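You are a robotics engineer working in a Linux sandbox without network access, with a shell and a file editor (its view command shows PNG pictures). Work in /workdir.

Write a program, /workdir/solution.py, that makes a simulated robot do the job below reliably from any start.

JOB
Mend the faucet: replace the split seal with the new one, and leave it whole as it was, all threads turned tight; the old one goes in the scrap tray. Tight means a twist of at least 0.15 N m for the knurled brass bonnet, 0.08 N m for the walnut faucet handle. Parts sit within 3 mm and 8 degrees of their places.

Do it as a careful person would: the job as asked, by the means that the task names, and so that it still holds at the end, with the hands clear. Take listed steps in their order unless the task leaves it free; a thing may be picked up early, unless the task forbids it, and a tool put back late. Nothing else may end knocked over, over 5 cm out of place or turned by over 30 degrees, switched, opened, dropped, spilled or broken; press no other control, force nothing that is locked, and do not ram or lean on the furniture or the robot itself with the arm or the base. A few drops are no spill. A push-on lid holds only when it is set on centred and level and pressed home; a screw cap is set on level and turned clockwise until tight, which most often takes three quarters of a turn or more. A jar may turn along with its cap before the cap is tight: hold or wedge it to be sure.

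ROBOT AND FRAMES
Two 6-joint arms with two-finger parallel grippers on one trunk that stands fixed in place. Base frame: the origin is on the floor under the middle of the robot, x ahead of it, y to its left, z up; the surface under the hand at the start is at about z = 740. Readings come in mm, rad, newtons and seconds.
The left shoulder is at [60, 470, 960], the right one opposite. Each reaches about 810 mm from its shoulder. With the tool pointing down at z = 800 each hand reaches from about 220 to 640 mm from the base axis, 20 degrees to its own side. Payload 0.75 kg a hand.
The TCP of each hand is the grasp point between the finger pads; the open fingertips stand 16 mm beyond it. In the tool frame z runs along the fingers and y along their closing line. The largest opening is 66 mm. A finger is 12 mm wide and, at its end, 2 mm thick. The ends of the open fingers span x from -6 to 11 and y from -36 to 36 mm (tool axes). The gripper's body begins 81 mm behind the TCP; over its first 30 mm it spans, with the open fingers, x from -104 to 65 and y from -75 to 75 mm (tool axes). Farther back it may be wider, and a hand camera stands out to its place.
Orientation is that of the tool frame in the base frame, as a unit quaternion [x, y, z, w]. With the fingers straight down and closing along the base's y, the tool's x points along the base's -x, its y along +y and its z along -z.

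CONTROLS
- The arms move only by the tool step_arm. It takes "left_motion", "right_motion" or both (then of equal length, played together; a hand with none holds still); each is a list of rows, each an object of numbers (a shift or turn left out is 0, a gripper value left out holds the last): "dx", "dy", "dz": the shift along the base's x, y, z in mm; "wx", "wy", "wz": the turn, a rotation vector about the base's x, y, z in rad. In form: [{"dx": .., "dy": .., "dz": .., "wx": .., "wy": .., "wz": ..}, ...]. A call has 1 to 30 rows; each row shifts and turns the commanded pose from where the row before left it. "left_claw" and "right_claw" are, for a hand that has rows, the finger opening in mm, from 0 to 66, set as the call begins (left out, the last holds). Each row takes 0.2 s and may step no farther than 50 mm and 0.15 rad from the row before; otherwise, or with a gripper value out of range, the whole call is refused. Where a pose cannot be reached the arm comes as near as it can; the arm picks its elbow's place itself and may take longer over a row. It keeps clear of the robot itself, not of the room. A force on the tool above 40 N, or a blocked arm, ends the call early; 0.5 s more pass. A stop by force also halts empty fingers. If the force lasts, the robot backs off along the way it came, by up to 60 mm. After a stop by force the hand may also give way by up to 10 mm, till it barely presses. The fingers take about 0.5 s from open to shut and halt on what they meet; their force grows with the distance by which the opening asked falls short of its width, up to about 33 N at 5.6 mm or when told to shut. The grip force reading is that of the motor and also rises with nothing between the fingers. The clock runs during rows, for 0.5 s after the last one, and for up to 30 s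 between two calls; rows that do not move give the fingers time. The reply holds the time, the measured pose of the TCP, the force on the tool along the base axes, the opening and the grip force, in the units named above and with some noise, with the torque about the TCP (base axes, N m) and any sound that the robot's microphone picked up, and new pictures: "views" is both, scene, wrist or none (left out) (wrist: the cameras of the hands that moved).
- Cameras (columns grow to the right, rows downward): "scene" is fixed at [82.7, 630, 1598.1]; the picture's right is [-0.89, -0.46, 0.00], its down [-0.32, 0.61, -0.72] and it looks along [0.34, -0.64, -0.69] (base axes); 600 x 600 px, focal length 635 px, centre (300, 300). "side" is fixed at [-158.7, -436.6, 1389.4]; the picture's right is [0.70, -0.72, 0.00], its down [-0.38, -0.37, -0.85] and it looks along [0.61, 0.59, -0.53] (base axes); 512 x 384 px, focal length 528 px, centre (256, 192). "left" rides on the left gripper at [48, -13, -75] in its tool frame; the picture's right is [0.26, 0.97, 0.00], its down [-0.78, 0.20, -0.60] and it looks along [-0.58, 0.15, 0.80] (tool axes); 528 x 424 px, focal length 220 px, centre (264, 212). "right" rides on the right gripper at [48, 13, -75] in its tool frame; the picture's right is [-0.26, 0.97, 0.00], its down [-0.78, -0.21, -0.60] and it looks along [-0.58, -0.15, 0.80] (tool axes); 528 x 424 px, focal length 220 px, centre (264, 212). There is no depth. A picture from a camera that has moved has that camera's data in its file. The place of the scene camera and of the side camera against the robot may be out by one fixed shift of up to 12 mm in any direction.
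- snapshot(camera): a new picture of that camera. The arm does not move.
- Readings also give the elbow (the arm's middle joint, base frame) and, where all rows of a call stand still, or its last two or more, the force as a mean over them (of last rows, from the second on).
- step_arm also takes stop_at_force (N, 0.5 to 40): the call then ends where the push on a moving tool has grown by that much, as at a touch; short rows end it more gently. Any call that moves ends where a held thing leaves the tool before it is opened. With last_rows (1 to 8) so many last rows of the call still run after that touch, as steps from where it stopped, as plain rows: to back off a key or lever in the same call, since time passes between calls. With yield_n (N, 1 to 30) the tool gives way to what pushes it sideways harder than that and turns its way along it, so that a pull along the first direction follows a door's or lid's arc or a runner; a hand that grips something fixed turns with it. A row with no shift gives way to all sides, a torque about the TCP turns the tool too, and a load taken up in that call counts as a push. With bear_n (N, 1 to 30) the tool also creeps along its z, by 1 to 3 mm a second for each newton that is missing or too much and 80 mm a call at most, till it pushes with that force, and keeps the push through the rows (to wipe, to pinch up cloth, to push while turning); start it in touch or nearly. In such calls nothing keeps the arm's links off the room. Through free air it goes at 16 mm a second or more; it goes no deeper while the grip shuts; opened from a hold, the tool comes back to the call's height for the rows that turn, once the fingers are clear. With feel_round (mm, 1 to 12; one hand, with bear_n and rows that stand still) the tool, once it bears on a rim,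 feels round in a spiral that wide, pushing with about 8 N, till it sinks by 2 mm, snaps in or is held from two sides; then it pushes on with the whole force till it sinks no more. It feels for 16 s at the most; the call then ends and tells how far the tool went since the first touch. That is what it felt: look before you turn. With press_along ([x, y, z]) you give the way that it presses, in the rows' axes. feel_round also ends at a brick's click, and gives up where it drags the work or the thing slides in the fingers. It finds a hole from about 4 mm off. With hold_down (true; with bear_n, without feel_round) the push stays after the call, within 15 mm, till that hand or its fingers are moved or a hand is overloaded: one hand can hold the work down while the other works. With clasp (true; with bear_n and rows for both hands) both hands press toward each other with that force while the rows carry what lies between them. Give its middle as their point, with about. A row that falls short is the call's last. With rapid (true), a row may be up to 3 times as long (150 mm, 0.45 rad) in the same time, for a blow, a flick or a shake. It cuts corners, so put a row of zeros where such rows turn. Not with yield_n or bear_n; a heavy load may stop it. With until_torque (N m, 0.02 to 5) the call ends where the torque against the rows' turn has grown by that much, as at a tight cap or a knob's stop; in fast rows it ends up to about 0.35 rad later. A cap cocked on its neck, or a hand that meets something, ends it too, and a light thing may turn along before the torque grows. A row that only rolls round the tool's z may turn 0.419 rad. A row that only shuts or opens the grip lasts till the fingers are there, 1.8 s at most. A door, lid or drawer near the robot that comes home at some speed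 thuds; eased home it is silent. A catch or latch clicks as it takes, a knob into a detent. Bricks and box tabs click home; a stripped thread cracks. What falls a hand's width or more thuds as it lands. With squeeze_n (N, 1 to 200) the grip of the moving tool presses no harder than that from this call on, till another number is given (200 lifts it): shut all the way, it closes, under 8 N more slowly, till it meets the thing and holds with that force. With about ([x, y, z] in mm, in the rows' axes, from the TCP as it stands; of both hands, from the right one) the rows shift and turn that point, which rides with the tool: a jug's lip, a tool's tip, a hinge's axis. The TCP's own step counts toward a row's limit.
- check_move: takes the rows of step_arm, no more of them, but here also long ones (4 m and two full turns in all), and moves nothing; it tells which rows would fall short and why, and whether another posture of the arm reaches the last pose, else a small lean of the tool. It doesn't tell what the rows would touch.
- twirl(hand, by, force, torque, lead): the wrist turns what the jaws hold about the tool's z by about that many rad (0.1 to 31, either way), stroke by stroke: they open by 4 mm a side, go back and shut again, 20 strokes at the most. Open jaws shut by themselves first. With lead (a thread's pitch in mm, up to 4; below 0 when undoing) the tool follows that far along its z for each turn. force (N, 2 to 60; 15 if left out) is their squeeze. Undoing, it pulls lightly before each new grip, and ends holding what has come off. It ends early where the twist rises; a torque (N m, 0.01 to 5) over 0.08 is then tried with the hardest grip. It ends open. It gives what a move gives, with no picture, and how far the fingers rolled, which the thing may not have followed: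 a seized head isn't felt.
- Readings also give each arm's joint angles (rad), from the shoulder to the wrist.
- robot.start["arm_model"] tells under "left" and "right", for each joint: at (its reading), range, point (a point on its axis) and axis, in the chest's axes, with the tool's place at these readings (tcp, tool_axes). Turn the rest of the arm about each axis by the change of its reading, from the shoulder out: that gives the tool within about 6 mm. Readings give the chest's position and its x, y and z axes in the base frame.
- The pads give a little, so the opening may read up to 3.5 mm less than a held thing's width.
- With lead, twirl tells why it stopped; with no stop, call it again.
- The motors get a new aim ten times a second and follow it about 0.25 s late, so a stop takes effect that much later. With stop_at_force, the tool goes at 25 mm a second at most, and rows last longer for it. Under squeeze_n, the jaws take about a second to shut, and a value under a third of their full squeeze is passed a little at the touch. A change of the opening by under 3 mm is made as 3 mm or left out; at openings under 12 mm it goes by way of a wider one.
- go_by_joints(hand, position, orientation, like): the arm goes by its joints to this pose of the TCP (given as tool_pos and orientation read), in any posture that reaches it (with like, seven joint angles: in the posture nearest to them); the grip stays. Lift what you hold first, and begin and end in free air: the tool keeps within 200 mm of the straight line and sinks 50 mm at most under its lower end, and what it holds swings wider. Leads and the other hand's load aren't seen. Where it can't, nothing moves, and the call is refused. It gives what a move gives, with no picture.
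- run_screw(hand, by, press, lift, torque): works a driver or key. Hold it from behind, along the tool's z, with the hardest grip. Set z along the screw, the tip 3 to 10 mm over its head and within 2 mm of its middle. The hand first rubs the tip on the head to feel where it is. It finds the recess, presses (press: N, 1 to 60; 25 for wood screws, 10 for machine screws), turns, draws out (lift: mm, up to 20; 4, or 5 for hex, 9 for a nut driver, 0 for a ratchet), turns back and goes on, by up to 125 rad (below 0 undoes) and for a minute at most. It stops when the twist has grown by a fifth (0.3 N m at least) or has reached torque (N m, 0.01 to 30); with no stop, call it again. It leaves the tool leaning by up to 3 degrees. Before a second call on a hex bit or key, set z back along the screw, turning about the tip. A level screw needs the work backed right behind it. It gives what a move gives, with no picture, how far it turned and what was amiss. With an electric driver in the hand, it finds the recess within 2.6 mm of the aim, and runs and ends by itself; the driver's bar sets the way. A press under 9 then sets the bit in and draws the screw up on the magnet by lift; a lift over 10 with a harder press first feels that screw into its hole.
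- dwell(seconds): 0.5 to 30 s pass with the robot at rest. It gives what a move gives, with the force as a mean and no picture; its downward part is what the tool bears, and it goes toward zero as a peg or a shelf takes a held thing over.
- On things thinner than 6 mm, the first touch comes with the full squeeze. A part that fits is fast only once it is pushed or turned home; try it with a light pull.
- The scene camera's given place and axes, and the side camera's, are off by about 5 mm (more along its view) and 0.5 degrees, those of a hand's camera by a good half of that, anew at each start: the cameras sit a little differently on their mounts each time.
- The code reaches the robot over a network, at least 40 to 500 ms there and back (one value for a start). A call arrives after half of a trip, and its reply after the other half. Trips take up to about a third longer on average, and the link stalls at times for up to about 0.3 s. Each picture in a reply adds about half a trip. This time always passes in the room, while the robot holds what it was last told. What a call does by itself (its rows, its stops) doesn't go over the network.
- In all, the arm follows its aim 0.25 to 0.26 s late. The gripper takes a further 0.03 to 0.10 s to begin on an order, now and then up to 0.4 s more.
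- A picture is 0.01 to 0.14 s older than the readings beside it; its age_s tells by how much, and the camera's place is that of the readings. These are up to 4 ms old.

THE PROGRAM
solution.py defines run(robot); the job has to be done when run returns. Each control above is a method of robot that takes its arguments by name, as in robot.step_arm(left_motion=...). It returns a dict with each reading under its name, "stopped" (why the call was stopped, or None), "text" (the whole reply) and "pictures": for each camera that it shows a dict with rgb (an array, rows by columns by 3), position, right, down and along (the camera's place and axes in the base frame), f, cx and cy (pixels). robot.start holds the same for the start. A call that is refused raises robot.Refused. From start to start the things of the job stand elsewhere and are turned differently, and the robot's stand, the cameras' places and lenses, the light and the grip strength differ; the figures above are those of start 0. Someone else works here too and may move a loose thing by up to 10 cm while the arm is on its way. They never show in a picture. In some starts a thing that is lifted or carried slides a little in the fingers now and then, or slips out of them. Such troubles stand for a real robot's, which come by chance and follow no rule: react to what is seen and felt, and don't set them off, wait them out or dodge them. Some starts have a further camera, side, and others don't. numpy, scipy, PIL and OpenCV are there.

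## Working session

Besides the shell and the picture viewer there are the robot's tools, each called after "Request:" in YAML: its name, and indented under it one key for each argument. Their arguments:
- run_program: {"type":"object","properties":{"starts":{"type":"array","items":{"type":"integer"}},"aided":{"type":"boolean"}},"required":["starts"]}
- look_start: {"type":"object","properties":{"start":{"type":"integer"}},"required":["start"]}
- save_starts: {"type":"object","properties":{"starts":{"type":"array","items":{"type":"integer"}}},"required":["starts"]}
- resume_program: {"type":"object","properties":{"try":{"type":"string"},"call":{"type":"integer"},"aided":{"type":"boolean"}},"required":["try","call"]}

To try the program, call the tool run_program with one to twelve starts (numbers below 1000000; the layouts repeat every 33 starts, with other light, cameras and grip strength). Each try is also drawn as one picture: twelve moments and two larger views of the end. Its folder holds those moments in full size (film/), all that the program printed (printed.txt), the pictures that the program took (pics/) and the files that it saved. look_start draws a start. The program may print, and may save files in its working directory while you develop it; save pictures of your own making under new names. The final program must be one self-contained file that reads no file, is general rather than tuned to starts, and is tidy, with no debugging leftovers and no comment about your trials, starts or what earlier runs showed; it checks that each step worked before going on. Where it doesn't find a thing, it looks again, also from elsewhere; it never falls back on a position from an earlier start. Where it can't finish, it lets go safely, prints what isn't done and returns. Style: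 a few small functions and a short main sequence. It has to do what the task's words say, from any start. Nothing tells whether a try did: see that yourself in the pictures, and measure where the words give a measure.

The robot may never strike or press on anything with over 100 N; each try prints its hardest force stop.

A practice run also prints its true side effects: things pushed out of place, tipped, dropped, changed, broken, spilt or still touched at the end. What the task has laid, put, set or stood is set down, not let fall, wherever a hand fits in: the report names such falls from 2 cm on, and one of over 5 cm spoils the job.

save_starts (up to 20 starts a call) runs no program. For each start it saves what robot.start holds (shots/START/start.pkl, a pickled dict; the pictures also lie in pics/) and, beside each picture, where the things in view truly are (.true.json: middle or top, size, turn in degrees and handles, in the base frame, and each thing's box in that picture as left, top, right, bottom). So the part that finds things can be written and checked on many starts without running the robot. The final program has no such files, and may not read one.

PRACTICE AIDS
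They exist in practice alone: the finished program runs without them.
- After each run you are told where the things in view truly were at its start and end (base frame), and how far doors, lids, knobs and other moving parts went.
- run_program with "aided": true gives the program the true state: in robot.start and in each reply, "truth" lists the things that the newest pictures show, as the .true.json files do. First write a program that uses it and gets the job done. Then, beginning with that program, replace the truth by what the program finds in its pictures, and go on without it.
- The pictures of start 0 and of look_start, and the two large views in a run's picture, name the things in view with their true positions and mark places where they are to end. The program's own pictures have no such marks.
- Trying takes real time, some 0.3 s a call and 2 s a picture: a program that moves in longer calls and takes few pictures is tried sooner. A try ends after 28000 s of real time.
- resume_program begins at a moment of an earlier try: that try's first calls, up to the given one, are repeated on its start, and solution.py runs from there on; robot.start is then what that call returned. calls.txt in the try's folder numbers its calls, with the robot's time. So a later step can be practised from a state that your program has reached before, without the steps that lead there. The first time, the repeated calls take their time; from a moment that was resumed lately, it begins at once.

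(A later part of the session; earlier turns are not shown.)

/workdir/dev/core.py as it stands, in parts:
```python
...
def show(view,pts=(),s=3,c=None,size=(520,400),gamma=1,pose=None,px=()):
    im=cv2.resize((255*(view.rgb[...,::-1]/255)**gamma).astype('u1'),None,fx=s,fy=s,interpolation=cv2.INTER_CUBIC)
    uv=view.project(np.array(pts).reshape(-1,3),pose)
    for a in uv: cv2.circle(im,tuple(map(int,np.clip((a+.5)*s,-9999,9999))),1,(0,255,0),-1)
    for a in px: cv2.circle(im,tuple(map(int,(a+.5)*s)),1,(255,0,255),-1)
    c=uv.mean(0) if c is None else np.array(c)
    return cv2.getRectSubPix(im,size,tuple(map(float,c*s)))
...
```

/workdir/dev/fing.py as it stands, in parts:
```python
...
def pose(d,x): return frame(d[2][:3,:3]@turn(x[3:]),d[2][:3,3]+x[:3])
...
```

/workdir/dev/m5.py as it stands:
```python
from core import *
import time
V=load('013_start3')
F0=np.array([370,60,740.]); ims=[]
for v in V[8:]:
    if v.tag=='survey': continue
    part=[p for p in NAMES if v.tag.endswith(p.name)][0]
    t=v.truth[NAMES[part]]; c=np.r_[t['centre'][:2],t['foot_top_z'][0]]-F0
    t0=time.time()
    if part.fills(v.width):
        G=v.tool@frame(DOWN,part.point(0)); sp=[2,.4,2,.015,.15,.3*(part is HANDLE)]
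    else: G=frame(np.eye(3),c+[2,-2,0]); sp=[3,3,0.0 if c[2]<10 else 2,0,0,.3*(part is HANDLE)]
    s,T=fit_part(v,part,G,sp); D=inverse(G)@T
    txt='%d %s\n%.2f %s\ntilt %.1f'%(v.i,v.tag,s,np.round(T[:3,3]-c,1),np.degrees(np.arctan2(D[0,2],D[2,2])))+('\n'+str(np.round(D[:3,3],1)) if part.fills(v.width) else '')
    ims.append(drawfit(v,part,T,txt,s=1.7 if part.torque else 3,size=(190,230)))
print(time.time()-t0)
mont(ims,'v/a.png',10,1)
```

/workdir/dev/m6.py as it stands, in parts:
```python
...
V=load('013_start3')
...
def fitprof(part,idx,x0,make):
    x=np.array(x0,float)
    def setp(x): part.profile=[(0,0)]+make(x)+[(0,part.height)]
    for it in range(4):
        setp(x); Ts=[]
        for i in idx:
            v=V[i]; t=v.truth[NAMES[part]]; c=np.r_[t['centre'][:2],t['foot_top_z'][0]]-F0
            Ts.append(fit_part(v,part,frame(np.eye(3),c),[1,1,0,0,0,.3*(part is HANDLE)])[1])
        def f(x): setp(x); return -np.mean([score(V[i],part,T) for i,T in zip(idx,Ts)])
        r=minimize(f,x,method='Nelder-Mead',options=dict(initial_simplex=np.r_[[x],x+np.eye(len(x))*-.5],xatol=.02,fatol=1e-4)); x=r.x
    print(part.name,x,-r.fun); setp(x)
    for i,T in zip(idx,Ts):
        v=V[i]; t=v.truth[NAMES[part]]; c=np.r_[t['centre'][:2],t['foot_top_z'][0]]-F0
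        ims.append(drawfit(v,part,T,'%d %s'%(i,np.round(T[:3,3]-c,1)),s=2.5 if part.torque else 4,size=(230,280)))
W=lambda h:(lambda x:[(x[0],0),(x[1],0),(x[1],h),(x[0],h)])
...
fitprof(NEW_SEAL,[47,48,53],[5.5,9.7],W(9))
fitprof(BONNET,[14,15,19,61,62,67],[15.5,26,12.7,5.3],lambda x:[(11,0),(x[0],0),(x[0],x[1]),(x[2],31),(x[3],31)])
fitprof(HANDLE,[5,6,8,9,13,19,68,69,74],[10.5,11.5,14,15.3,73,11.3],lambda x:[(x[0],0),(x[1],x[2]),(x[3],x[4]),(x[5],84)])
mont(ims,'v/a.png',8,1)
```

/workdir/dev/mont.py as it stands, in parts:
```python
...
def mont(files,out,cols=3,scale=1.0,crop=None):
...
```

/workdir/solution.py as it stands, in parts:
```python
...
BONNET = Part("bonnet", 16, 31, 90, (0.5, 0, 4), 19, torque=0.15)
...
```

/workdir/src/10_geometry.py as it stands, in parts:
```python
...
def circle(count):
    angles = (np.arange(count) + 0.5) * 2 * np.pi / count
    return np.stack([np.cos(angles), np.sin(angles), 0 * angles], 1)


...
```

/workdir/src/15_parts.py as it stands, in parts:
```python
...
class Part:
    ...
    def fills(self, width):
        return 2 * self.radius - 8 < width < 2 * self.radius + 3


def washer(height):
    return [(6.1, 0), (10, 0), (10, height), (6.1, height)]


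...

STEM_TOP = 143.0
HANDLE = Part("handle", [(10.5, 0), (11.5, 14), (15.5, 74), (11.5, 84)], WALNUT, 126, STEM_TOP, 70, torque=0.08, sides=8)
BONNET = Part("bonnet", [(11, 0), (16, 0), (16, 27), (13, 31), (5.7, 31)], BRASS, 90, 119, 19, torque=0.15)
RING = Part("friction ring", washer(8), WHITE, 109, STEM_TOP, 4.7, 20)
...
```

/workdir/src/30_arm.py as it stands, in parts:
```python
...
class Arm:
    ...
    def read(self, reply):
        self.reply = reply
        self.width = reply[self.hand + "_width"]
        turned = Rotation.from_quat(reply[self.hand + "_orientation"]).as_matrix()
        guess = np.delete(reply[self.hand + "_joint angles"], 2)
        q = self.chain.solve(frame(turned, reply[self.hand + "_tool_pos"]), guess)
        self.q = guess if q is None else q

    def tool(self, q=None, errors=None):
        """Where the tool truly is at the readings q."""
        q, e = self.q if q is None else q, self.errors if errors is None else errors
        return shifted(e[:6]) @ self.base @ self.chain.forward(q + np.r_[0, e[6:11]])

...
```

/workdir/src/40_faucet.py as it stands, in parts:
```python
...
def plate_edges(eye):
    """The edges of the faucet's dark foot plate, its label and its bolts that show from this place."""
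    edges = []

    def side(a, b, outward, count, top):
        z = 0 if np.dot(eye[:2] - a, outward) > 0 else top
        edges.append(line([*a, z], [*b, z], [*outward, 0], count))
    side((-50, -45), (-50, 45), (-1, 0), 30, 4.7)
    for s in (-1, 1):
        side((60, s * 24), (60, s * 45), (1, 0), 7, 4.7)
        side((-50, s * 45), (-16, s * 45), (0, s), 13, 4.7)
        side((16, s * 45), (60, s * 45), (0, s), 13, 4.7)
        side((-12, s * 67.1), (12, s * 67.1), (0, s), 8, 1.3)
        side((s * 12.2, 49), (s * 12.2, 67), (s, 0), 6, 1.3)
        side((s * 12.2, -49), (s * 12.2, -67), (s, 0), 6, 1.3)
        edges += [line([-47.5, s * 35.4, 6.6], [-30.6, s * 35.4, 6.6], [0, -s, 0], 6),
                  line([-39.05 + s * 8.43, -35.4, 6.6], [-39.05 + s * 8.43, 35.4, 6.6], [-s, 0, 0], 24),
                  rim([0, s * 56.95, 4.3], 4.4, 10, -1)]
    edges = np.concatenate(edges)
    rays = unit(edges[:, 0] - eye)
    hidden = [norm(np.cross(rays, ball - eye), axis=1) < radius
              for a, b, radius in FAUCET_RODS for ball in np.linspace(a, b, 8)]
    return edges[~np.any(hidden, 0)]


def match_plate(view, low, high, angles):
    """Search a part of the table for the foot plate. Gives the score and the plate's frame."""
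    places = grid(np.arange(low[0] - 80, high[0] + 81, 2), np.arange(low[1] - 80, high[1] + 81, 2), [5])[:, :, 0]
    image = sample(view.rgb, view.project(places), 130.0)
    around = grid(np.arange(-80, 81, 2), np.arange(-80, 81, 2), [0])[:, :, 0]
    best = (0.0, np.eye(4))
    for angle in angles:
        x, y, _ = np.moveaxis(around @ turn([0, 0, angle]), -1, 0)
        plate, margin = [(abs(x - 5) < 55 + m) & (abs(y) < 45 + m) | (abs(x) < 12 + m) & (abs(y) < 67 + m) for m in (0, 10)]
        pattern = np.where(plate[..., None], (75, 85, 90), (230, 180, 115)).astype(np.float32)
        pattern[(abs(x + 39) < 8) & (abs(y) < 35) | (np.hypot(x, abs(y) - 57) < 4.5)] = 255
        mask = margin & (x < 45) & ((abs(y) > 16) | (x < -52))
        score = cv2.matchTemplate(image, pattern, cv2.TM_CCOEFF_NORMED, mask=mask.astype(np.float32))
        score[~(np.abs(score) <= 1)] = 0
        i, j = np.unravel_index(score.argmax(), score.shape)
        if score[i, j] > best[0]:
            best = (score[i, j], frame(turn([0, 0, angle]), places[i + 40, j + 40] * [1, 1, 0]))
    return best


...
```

View /workdir/v/a.png

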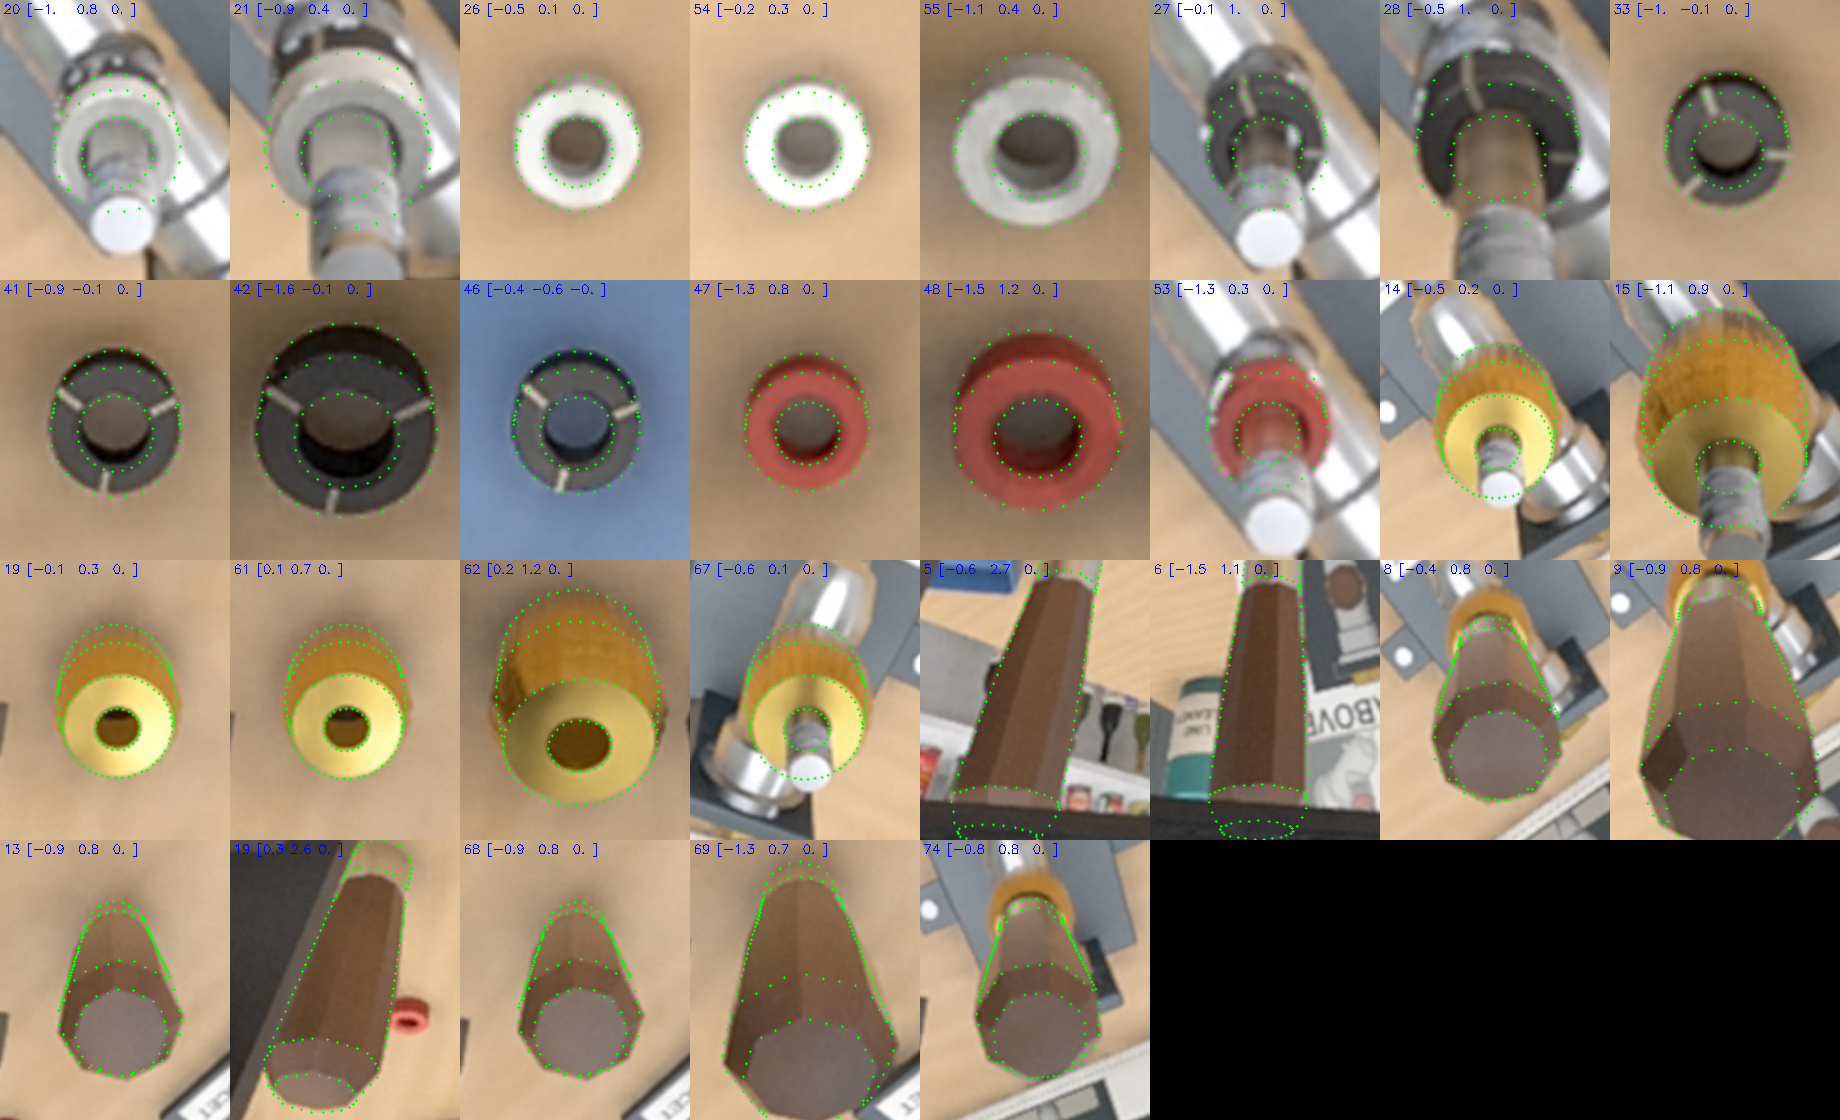

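```bash
cd /workdir && python3 - <<'E'
s=open('dev/m6.py').read()
s=s.replace("F0=np","for v in V: v.pose[2,3]+=1.8\nF0=np")
s=s.replace("fitprof(BONNET,[14,15,19,61,62,67],[15.5,26,12.7,5.3],lambda x:[(11,0),(x[0],0),(x[0],x[1]),(x[2],31),(x[3],31)])","fitprof(BONNET,[14,15,19,61,62,67],[15.5,12.7,5.3],lambda x:[(11,0),(x[0],0),(x[0],23),(x[1],31),(x[2],31)])")
s=s.replace("mont(ims","""for i in (14,20,27,53,67,15,21):
    v=V[i]; ims.append(show(v,np.r_[circle(20)*4.5+[0,0,143],circle(20)*5+[0,0,128]],s=8,size=(230,280)))
mont(ims""").replace("ims,'v/a.png',8","ims[-16:],'v/a.png',8")
open('dev/m6.py','w').write(s.replace("        ims.append(drawfit","        print(i,np.round(T[:2,3]-c[:2],1),end=' '); ims.append(drawfit"))
E
python3 dev/m6.py
```

```text
friction ring [5.5 9.7] 0.6503539758792029
20 [-0.6 -0.1] 21 [-0.9  0.4] 26 [ 0. -0.] 54 [0.2 0.2] 55 [-0.4  0.1] split seal [5.5 9.7] 0.6882675868401288
27 [-0.5  0.1] 28 [0.2 0.5] 33 [-0.4  0.2] 41 [-0.3 -0.3] 42 [-0.8 -0.3] 46 [ 0.2 -0.3] new seal [5.05 9.69] 0.7496507157945239
47 [-0.9  0.4] 48 [-1.   0.5] 53 [-0.8  0.1] bonnet [15.58 12.83  5.38] 0.6992317207346946
14 [0. 0.] 15 [-0.1  0.4] 19 [ 0.2 -0.2] 61 [0.3 0.4] 62 [0.4 0.3] 67 [0.2 0.7] handle [11.37 11.73 12.25 15.49 78.28 11.13] 0.6186314105521851
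5 [-0.1  1.5] 6 [-0.3  0.9] 8 [-0.1  0.6] 9 [0.  0.3] 13 [-0.7  0.7] 19 [-0.3  1.1] 68 [-0.6  0.4] 69 [-0.6  0.2] 74 [-0.2  0.6] 
```

View /workdir/v/a.png

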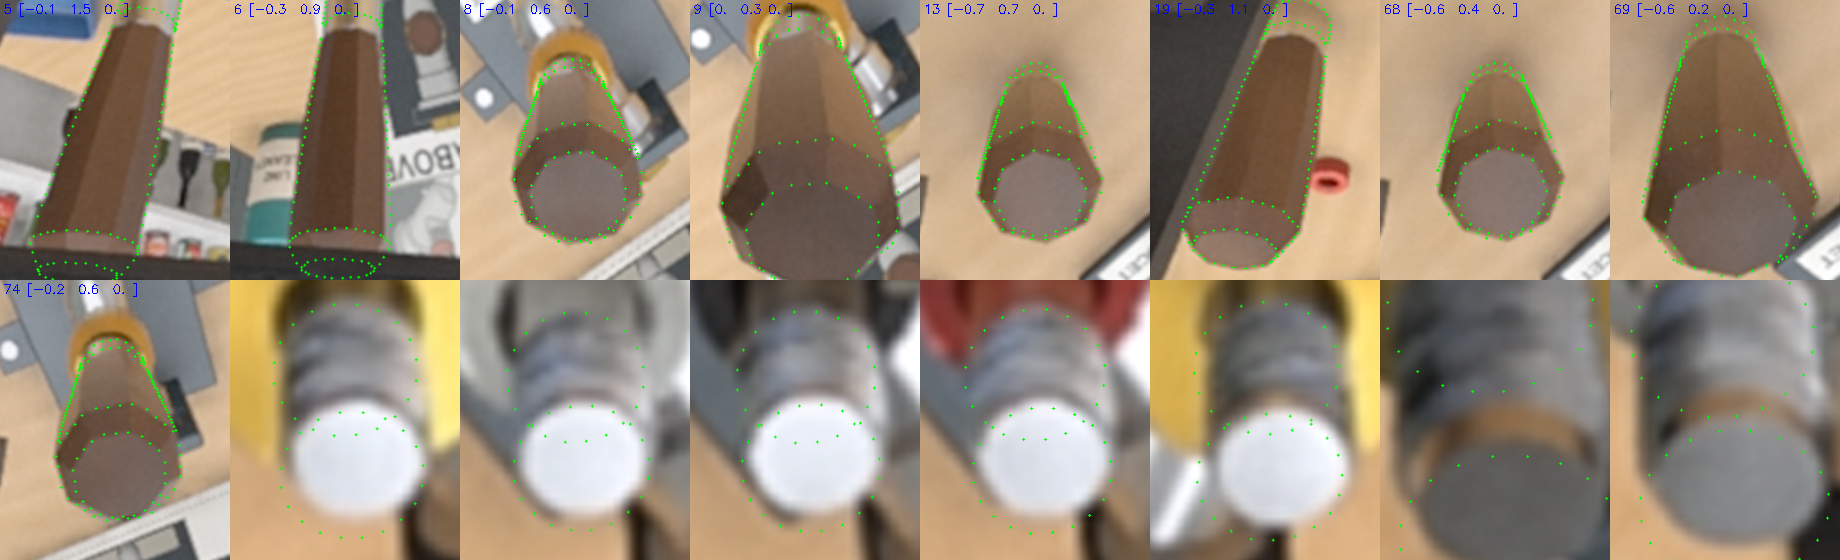

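```bash
cd /workdir && python3 - <<'E'
s=open('src/40_faucet.py').read()
s=s.replace("z = 0 if np.dot","z = 2.2 if np.dot").replace(", 4.7)",", 6.9)").replace(", 1.3)",", 3.5)").replace(", 6.6]",", 8.8]").replace("56.95, 4.3]","56.95, 6.5]").replace("2), [5])","2), [6])")
open('src/40_faucet.py','w').write(s)
s=open('src/15_parts.py').read()
s=s.replace("[(6.1, 0), (10, 0), (10, height), (6.1, height)]","[(5.4, 0), (9.7, 0), (9.7, height), (5.4, height)]").replace("STEM_TOP = 143.0","STEM_TOP = 142.0")
s=s.replace("[(10.5, 0), (11.5, 14), (15.5, 74), (11.5, 84)]","[(11.3, 0), (11.7, 12.3), (15.5, 78.3), (11.1, 84)]").replace("[(11, 0), (16, 0), (16, 27), (13, 31), (5.7, 31)]","[(11, 0), (15.6, 0), (15.6, 23), (12.8, 31), (5.4, 31)]")
open('src/15_parts.py','w').write(s)
s=open('dev/m5.py').read()
s=s.replace("F0=np","for v in V: v.pose[2,3]+=2.2; v.tool[2,3]+=2.2\nF0=np").replace("ims.append(","print(txt.replace('\\n',' ')) if part.fills(v.width) or c[2]>10 else 0; ims.append(")
open('dev/m5.py','w').write(s)
E
git diff 2>/dev/null | head -0; sed -n 20,42p src/40_faucet.py; python3 dev/m5.py
```

```text
def plate_edges(eye):
    """The edges of the faucet's dark foot plate, its label and its bolts that show from this place."""
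    edges = []

    def side(a, b, outward, count, top):
        z = 2.2 if np.dot(eye[:2] - a, outward) > 0 else top
        edges.append(line([*a, z], [*b, z], [*outward, 0], count))
    side((-50, -45), (-50, 45), (-1, 0), 30, 6.9)
    for s in (-1, 1):
        side((60, s * 24), (60, s * 45), (1, 0), 7, 6.9)
        side((-50, s * 45), (-16, s * 45), (0, s), 13, 6.9)
        side((16, s * 45), (60, s * 45), (0, s), 13, 6.9)
        side((-12, s * 67.1), (12, s * 67.1), (0, s), 8, 3.5)
        side((s * 12.2, 49), (s * 12.2, 67), (s, 0), 6, 3.5)
        side((s * 12.2, -49), (s * 12.2, -67), (s, 0), 6, 3.5)
        edges += [line([-47.5, s * 35.4, 8.8], [-30.6, s * 35.4, 8.8], [0, -s, 0], 6),
                  line([-39.05 + s * 8.43, -35.4, 8.8], [-39.05 + s * 8.43, 35.4, 8.8], [-s, 0, 0], 24),
                  rim([0, s * 56.95, 6.5], 4.4, 10, -1)]
    edges = np.concatenate(edges)
    rays = unit(edges[:, 0] - eye)
    hidden = [norm(np.cross(rays, ball - eye), axis=1) < radius
              for a, b, radius in FAUCET_RODS for ball in np.linspace(a, b, 8)]
    return edges[~np.any(hidden, 0)]
8 unscrew handle 0.55 [ 0.2  0.4 -0.4] tilt 0.0
9 unscrew handle 0.49 [-0.   0.1 -0.2] tilt 0.0
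10 held handle 0.51 [ 1.3 -1.3  2.3] tilt -3.0 [ 3.4  0.1 -0.7]
11 set handle 0.37 [ 0.4 -0.9  2.1] tilt -1.7 [ 2.2 -0.3 -0.9]
12 set handle 0.36 [-1.9  4.7 -0.1] tilt 3.5 [-4.  -0.4 -2.9]
14 unscrew bonnet 0.50 [ 0.8 -0.2 -2. ] tilt 0.0
15 unscrew bonnet 0.51 [ 0.6 -0.2 -1.7] tilt 0.0
16 held bonnet 0.61 [ 0.1 -0.6 -0.2] tilt -2.2 [ 1.7 -0.  -1.5]
17 set bonnet 0.60 [ 0.4 -0.8  0.3] tilt -2.1 [ 1.2  0.1 -0.7]
18 set bonnet 0.58 [ 0.1 -0.5  0.4] tilt -2.2 [ 1.2  0.1 -0.8]
20 take friction ring 0.53 [-0.3 -0.6 -1.5] tilt 0.0
21 take friction ring 0.51 [ 0.4  0.1 -1.3] tilt 0.0
22 take friction ring 0.48 [-0.9  1.2  0.1] tilt 3.9 [0.3 0.2 1.4]
23 held friction ring 0.55 [ 0.7  0.7 -1.4] tilt -2.2 [1.2 0.4 0.4]
24 set friction ring 0.57 [ 0.3  0.3 -0.6] tilt -0.4 [0.9 0.3 0.7]
25 set friction ring 0.64 [ 1.   0.8 -0.7] tilt -3.6 [1.1 0.3 1. ]
27 take split seal 0.51 [ 0.6 -0.  -1.1] tilt 0.0
28 take split seal 0.59 [ 0.7  0.3 -1.2] tilt 0.0
29 take split seal 0.55 [ 0.3  0.6 -0.6] tilt -0.4 [ 1.1  0.  -1.3]
30 held split seal 0.67 [-0.1  0.  -1.5] tilt -3.6 [ 1.   0.  -1.9]
31 set split seal 0.70 [ 0.4  0.2 -0.5] tilt -4.7 [ 1.4  0.  -1.5]
32 set split seal 0.62 [-0.9  0.2 -0.1] tilt -1.5 [ 0.6  0.  -1. ]
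43 held split seal 0.49 [-0.8 -0.6  1.5] tilt -4.0 [ 1.  -0.9 -0.9]
44 set split seal 0.47 [ 0.9 -0.5  0.3] tilt -6.0 [ 1.6 -0.9 -1.9]
45 set split seal 0.40 [ 0.3 -0.1 -2.1] tilt 1.3 [ 1.8  0.  -4.5]
49 held new seal 0.47 [ 0.6 -0.9 -2.6] tilt -5.2 [ 0.2  0.6 -4.3]
50 put new seal 0.44 [ 1.1 -1.6 -2.8] tilt -6.5 [ 0.6 -0.1 -4.3]
51 put new seal 0.44 [ 0.2 -1.  -2.6] tilt 1.8 [-0.2 -0.1 -4. ]
52 put new seal 0.52 [ 0.4  0.6 -0.6] tilt 1.8 [-1.9  0.3 -1.4]
53 on new seal 0.56 [-0.3 -0.3 -1.2] tilt 0.0
56 held friction ring 0.55 [0.2 0.8 1.6] tilt 1.5 [ 0.4  0.3 -0.8]
57 put friction ring 0.54 [-0.5  1.   0.7] tilt -1.6 [ 0.3 -0.  -1.3]
58 put friction ring 0.53 [-0.4  0.4  0.6] tilt -1.3 [ 0.4 -0.  -1.7]
59 put friction ring 0.55 [-0.5  1.3  3.9] tilt 13.3 [-0.8  0.3 -1.3]
60 on friction ring 0.41 [ 1.1  0.3 -0.9] tilt 0.0
63 held bonnet 0.61 [ 0.3 -0.2  0.7] tilt -0.8 [-0.3  0.2 -2.1]
64 put bonnet 0.58 [0.2 0.7 0.5] tilt -0.8 [-0.6 -0.1 -2. ]
65 put bonnet 0.58 [0.4 0.  0.2] tilt -0.7 [-0.1 -0.1 -2.7]
66 put bonnet 0.58 [ 0.8 -0.7  0.6] tilt -2.0 [ 0.  -0.1 -2.2]
67 on bonnet 0.53 [ 0.8  1.1 -1.5] tilt 0.0
70 held handle 0.39 [ 0.8 -1.7  2.3] tilt -2.1 [ 1.  -0.5 -0.7]
71 put handle 0.54 [ 0.1 -0.8  0.5] tilt -0.4 [-0.1 -0.6 -2.4]
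72 put handle 0.54 [-1.3  0.7  0.5] tilt 0.4 [-1.4 -0.7 -2.5]
73 put handle 0.50 [-0.5  1.1  0.9] tilt 0.3 [-1.7 -0.2 -2. ]
74 on handle 0.52 [-0.   0.7 -0.3] tilt 0.0
0.2659792900085449
```

```bash
cd /workdir && cat build.sh && wc -l src/*.py dev/*.py && cat src/00*.py src/10_geometry.py src/15_parts.py
```

```text
#!/bin/bash
# ./build.sh [extra.py] : dev build ; ./build.sh final : clean build
cd /workdir
if [ "$1" = final ]; then cat src/*.py | grep -v '#D$' > solution.py; else cat src/*.py $1 dev/debug.py > solution.py; fi
python3 -c "import ast;ast.parse(open('solution.py').read())"; wc -l solution.py
  107 src/10_geometry.py
   43 src/15_parts.py
   79 src/20_edges.py
   61 src/25_seeing.py
  153 src/30_arm.py
  166 src/40_faucet.py
  105 src/50_table.py
   14 dev/an1.py
   14 dev/an10.py
    8 dev/an11.py
    7 dev/an2.py
   29 dev/an3.py
   17 dev/an4.py
   31 dev/an5.py
   15 dev/an6.py
   12 dev/an7.py
   17 dev/an8.py
   10 dev/an9.py
   36 dev/base.py
   27 dev/base2.py
  108 dev/calib.py
   31 dev/core.py
   32 dev/debug.py
   31 dev/e1.py
   23 dev/e2.py
   28 dev/e3.py
   31 dev/e4.py
   18 dev/e5.py
   16 dev/e6.py
  112 dev/e7.py
   14 dev/e8.py
   16 dev/e9.py
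   36 dev/fing.py
   74 dev/gfit.py
   25 dev/kin.py
    8 dev/m1.py
    9 dev/m2.py
   10 dev/m3.py
   11 dev/m4.py
   18 dev/m5.py
   33 dev/m6.py
   17 dev/mont.py
   20 dev/ortho.py
 1672 total
"""Mend the faucet: take off handle, bonnet and friction ring, change the seal, build it up again.

Lengths are in mm and angles in rad. Places are given in the faucet's frame: the origin lies on the
table under the stem, x points from the spout to the upright, z is up. A pose of a hand is
(x, y, z, yaw, tilt): yaw counts from the direction away from the shoulder, and tilt swings the
fingertips forward about their closing line, which so stays level.
"""
import copy

import cv2
import numpy as np
from scipy import ndimage
from scipy.optimize import least_squares
from scipy.spatial import cKDTree
from scipy.spatial.transform import Rotation

norm = np.linalg.norm
DOWN = np.diag([-1.0, 1.0, -1.0])
TIP = 16.0  # the fingertips stand this far beyond the TCP


class Trouble(Exception):
    """A step did not work."""


# ---------------------------------------------------------------- geometry

def turn(vector):
    return cv2.Rodrigues(np.array(vector, float))[0]


def frame(rotation, origin):
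    T = np.eye(4)
    T[:3, :3], T[:3, 3] = rotation, origin
    return T


def shifted(six):
    return frame(turn(six[3:6]), six[:3])


def inverse(T):
    return frame(T[:3, :3].T, -T[:3, :3].T @ T[:3, 3])


def carry(T, points):
    return np.asarray(points, float) @ T[:3, :3].T + T[:3, 3]


def difference(A, B):
    """Shift and rotation vector that lead from frame A to frame B."""
    return np.r_[B[:3, 3] - A[:3, 3], Rotation.from_matrix(B[:3, :3] @ A[:3, :3].T).as_rotvec()]


def squared_up(axes):
    u, _, v = np.linalg.svd(np.transpose(axes))
    return u @ v


def unit(vectors):
    return vectors / (norm(vectors, axis=-1, keepdims=True) + 1e-9)


def circle(count):
    angles = (np.arange(count) + 0.5) * 2 * np.pi / count
    return np.stack([np.cos(angles), np.sin(angles), 0 * angles], 1)


def grid(*axes):
    return np.stack(np.meshgrid(*axes, indexing="ij"), -1).astype(float)


class Chain:
    """Kinematics of one arm, as its readings tell them."""

    def __init__(self, start, hand):
        model = start["arm_model"][hand]
        used = [i for i, axis in enumerate(model["axis"]) if norm(axis) > 0.5]
        chest = np.array(start["chest position"], float)
        self.at = np.array(model["at"])[used]
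        self.limits = np.array(model["range"])[used]
        self.points = np.array(model["point"])[used] + chest
        self.axes = unit(np.array(model["axis"])[used])
        self.home = frame(squared_up(model["tool_axes"]), model["tcp"] + chest)

    def forward(self, q, jacobian=False):
        R, t, axes, points = np.eye(3), np.zeros(3), [], []
        for axis, point, angle in zip(self.axes, self.points, q - self.at):
            axes.append(R @ axis)
            points.append(R @ point + t)
            R = R @ turn(axis * angle)
            t = points[-1] - R @ point
        T = frame(R, t) @ self.home
        if jacobian:
            return T, np.c_[np.cross(axes, T[:3, 3] - points), axes].T
        return T

    def solve(self, T, q):
        """The joint angles near q that give the frame T; None where it is out of reach."""
        for _ in range(25):
            here, J = self.forward(q, True)
            step = np.linalg.lstsq(J, difference(here, T), rcond=None)[0]
            q = q + step * min(1.0, 0.4 / (np.abs(step).max() + 1e-12))
            if np.abs(step).max() < 1e-4:
                return q
        return None


# ---------------------------------------------------------------- the parts

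class Part:
    """A round part: its outline as (radius, height), its colour against the table, its height on the
    faucet, the height at which it meets the stem, and where and how hard the fingers take it."""

    def __init__(self, name, profile, colour, seat, entry, level, force=200, torque=0.0, sides=24):
        self.name, self.sides = name, sides
        self.radius, self.height = np.max(profile, 0)
        self.profile = [(0, 0)] + profile + [(0, self.height)]
        self.colour, self.seat, self.entry = np.array(colour, np.float32), seat, entry
        self.level, self.force, self.torque = level, force, torque
        self.pinch = np.array((0.5, 0, 4) if torque else (3.5, 0, 13))
        self.opening = 2 * self.radius + 18

    def point(self, tilt):
        """The middle of the part's foot in the tool's frame, when it is taken with this tilt."""
        return self.pinch + (self.level + 4 * abs(np.sin(tilt))) * np.array([np.sin(tilt), 0, np.cos(tilt)])

    def fills(self, width):
        return 2 * self.radius - 8 < width < 2 * self.radius + 3


def washer(height):
    return [(5.4, 0), (9.7, 0), (9.7, height), (5.4, height)]


# Colours are (middle, spread) of lightness, red over green and green over blue, less those of the table.
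WALNUT = (-0.8, 0.03, -0.12), (0.4, 0.11, 0.15)
BRASS = (-0.3, 0.08, 0.5), (0.7, 0.2, 0.25)
WHITE = (0.0, -0.22, -0.3), (0.55, 0.11, 0.15)
BLACK = (-1.2, -0.15, -0.24), (0.5, 0.15, 0.2)
RED = (-0.6, 0.55, -0.12), (0.7, 0.25, 0.25)
BLUE = (-0.5, -0.6, -0.7), (0.6, 0.25, 0.3)

STEM_TOP = 142.0
HANDLE = Part("handle", [(11.3, 0), (11.7, 12.3), (15.5, 78.3), (11.1, 84)], WALNUT, 126, STEM_TOP, 70, torque=0.08, sides=8)
BONNET = Part("bonnet", [(11, 0), (15.6, 0), (15.6, 23), (12.8, 31), (5.4, 31)], BRASS, 90, 119, 19, torque=0.15)
RING = Part("friction ring", washer(8), WHITE, 109, STEM_TOP, 4.7, 20)
OLD_SEAL = Part("split seal", washer(9), BLACK, 100, STEM_TOP, 4.7, 8)
NEW_SEAL = Part("new seal", washer(9), RED, 100, STEM_TOP, 4.7, 8)
cat: 'src/00*.py': No such file or directory
```

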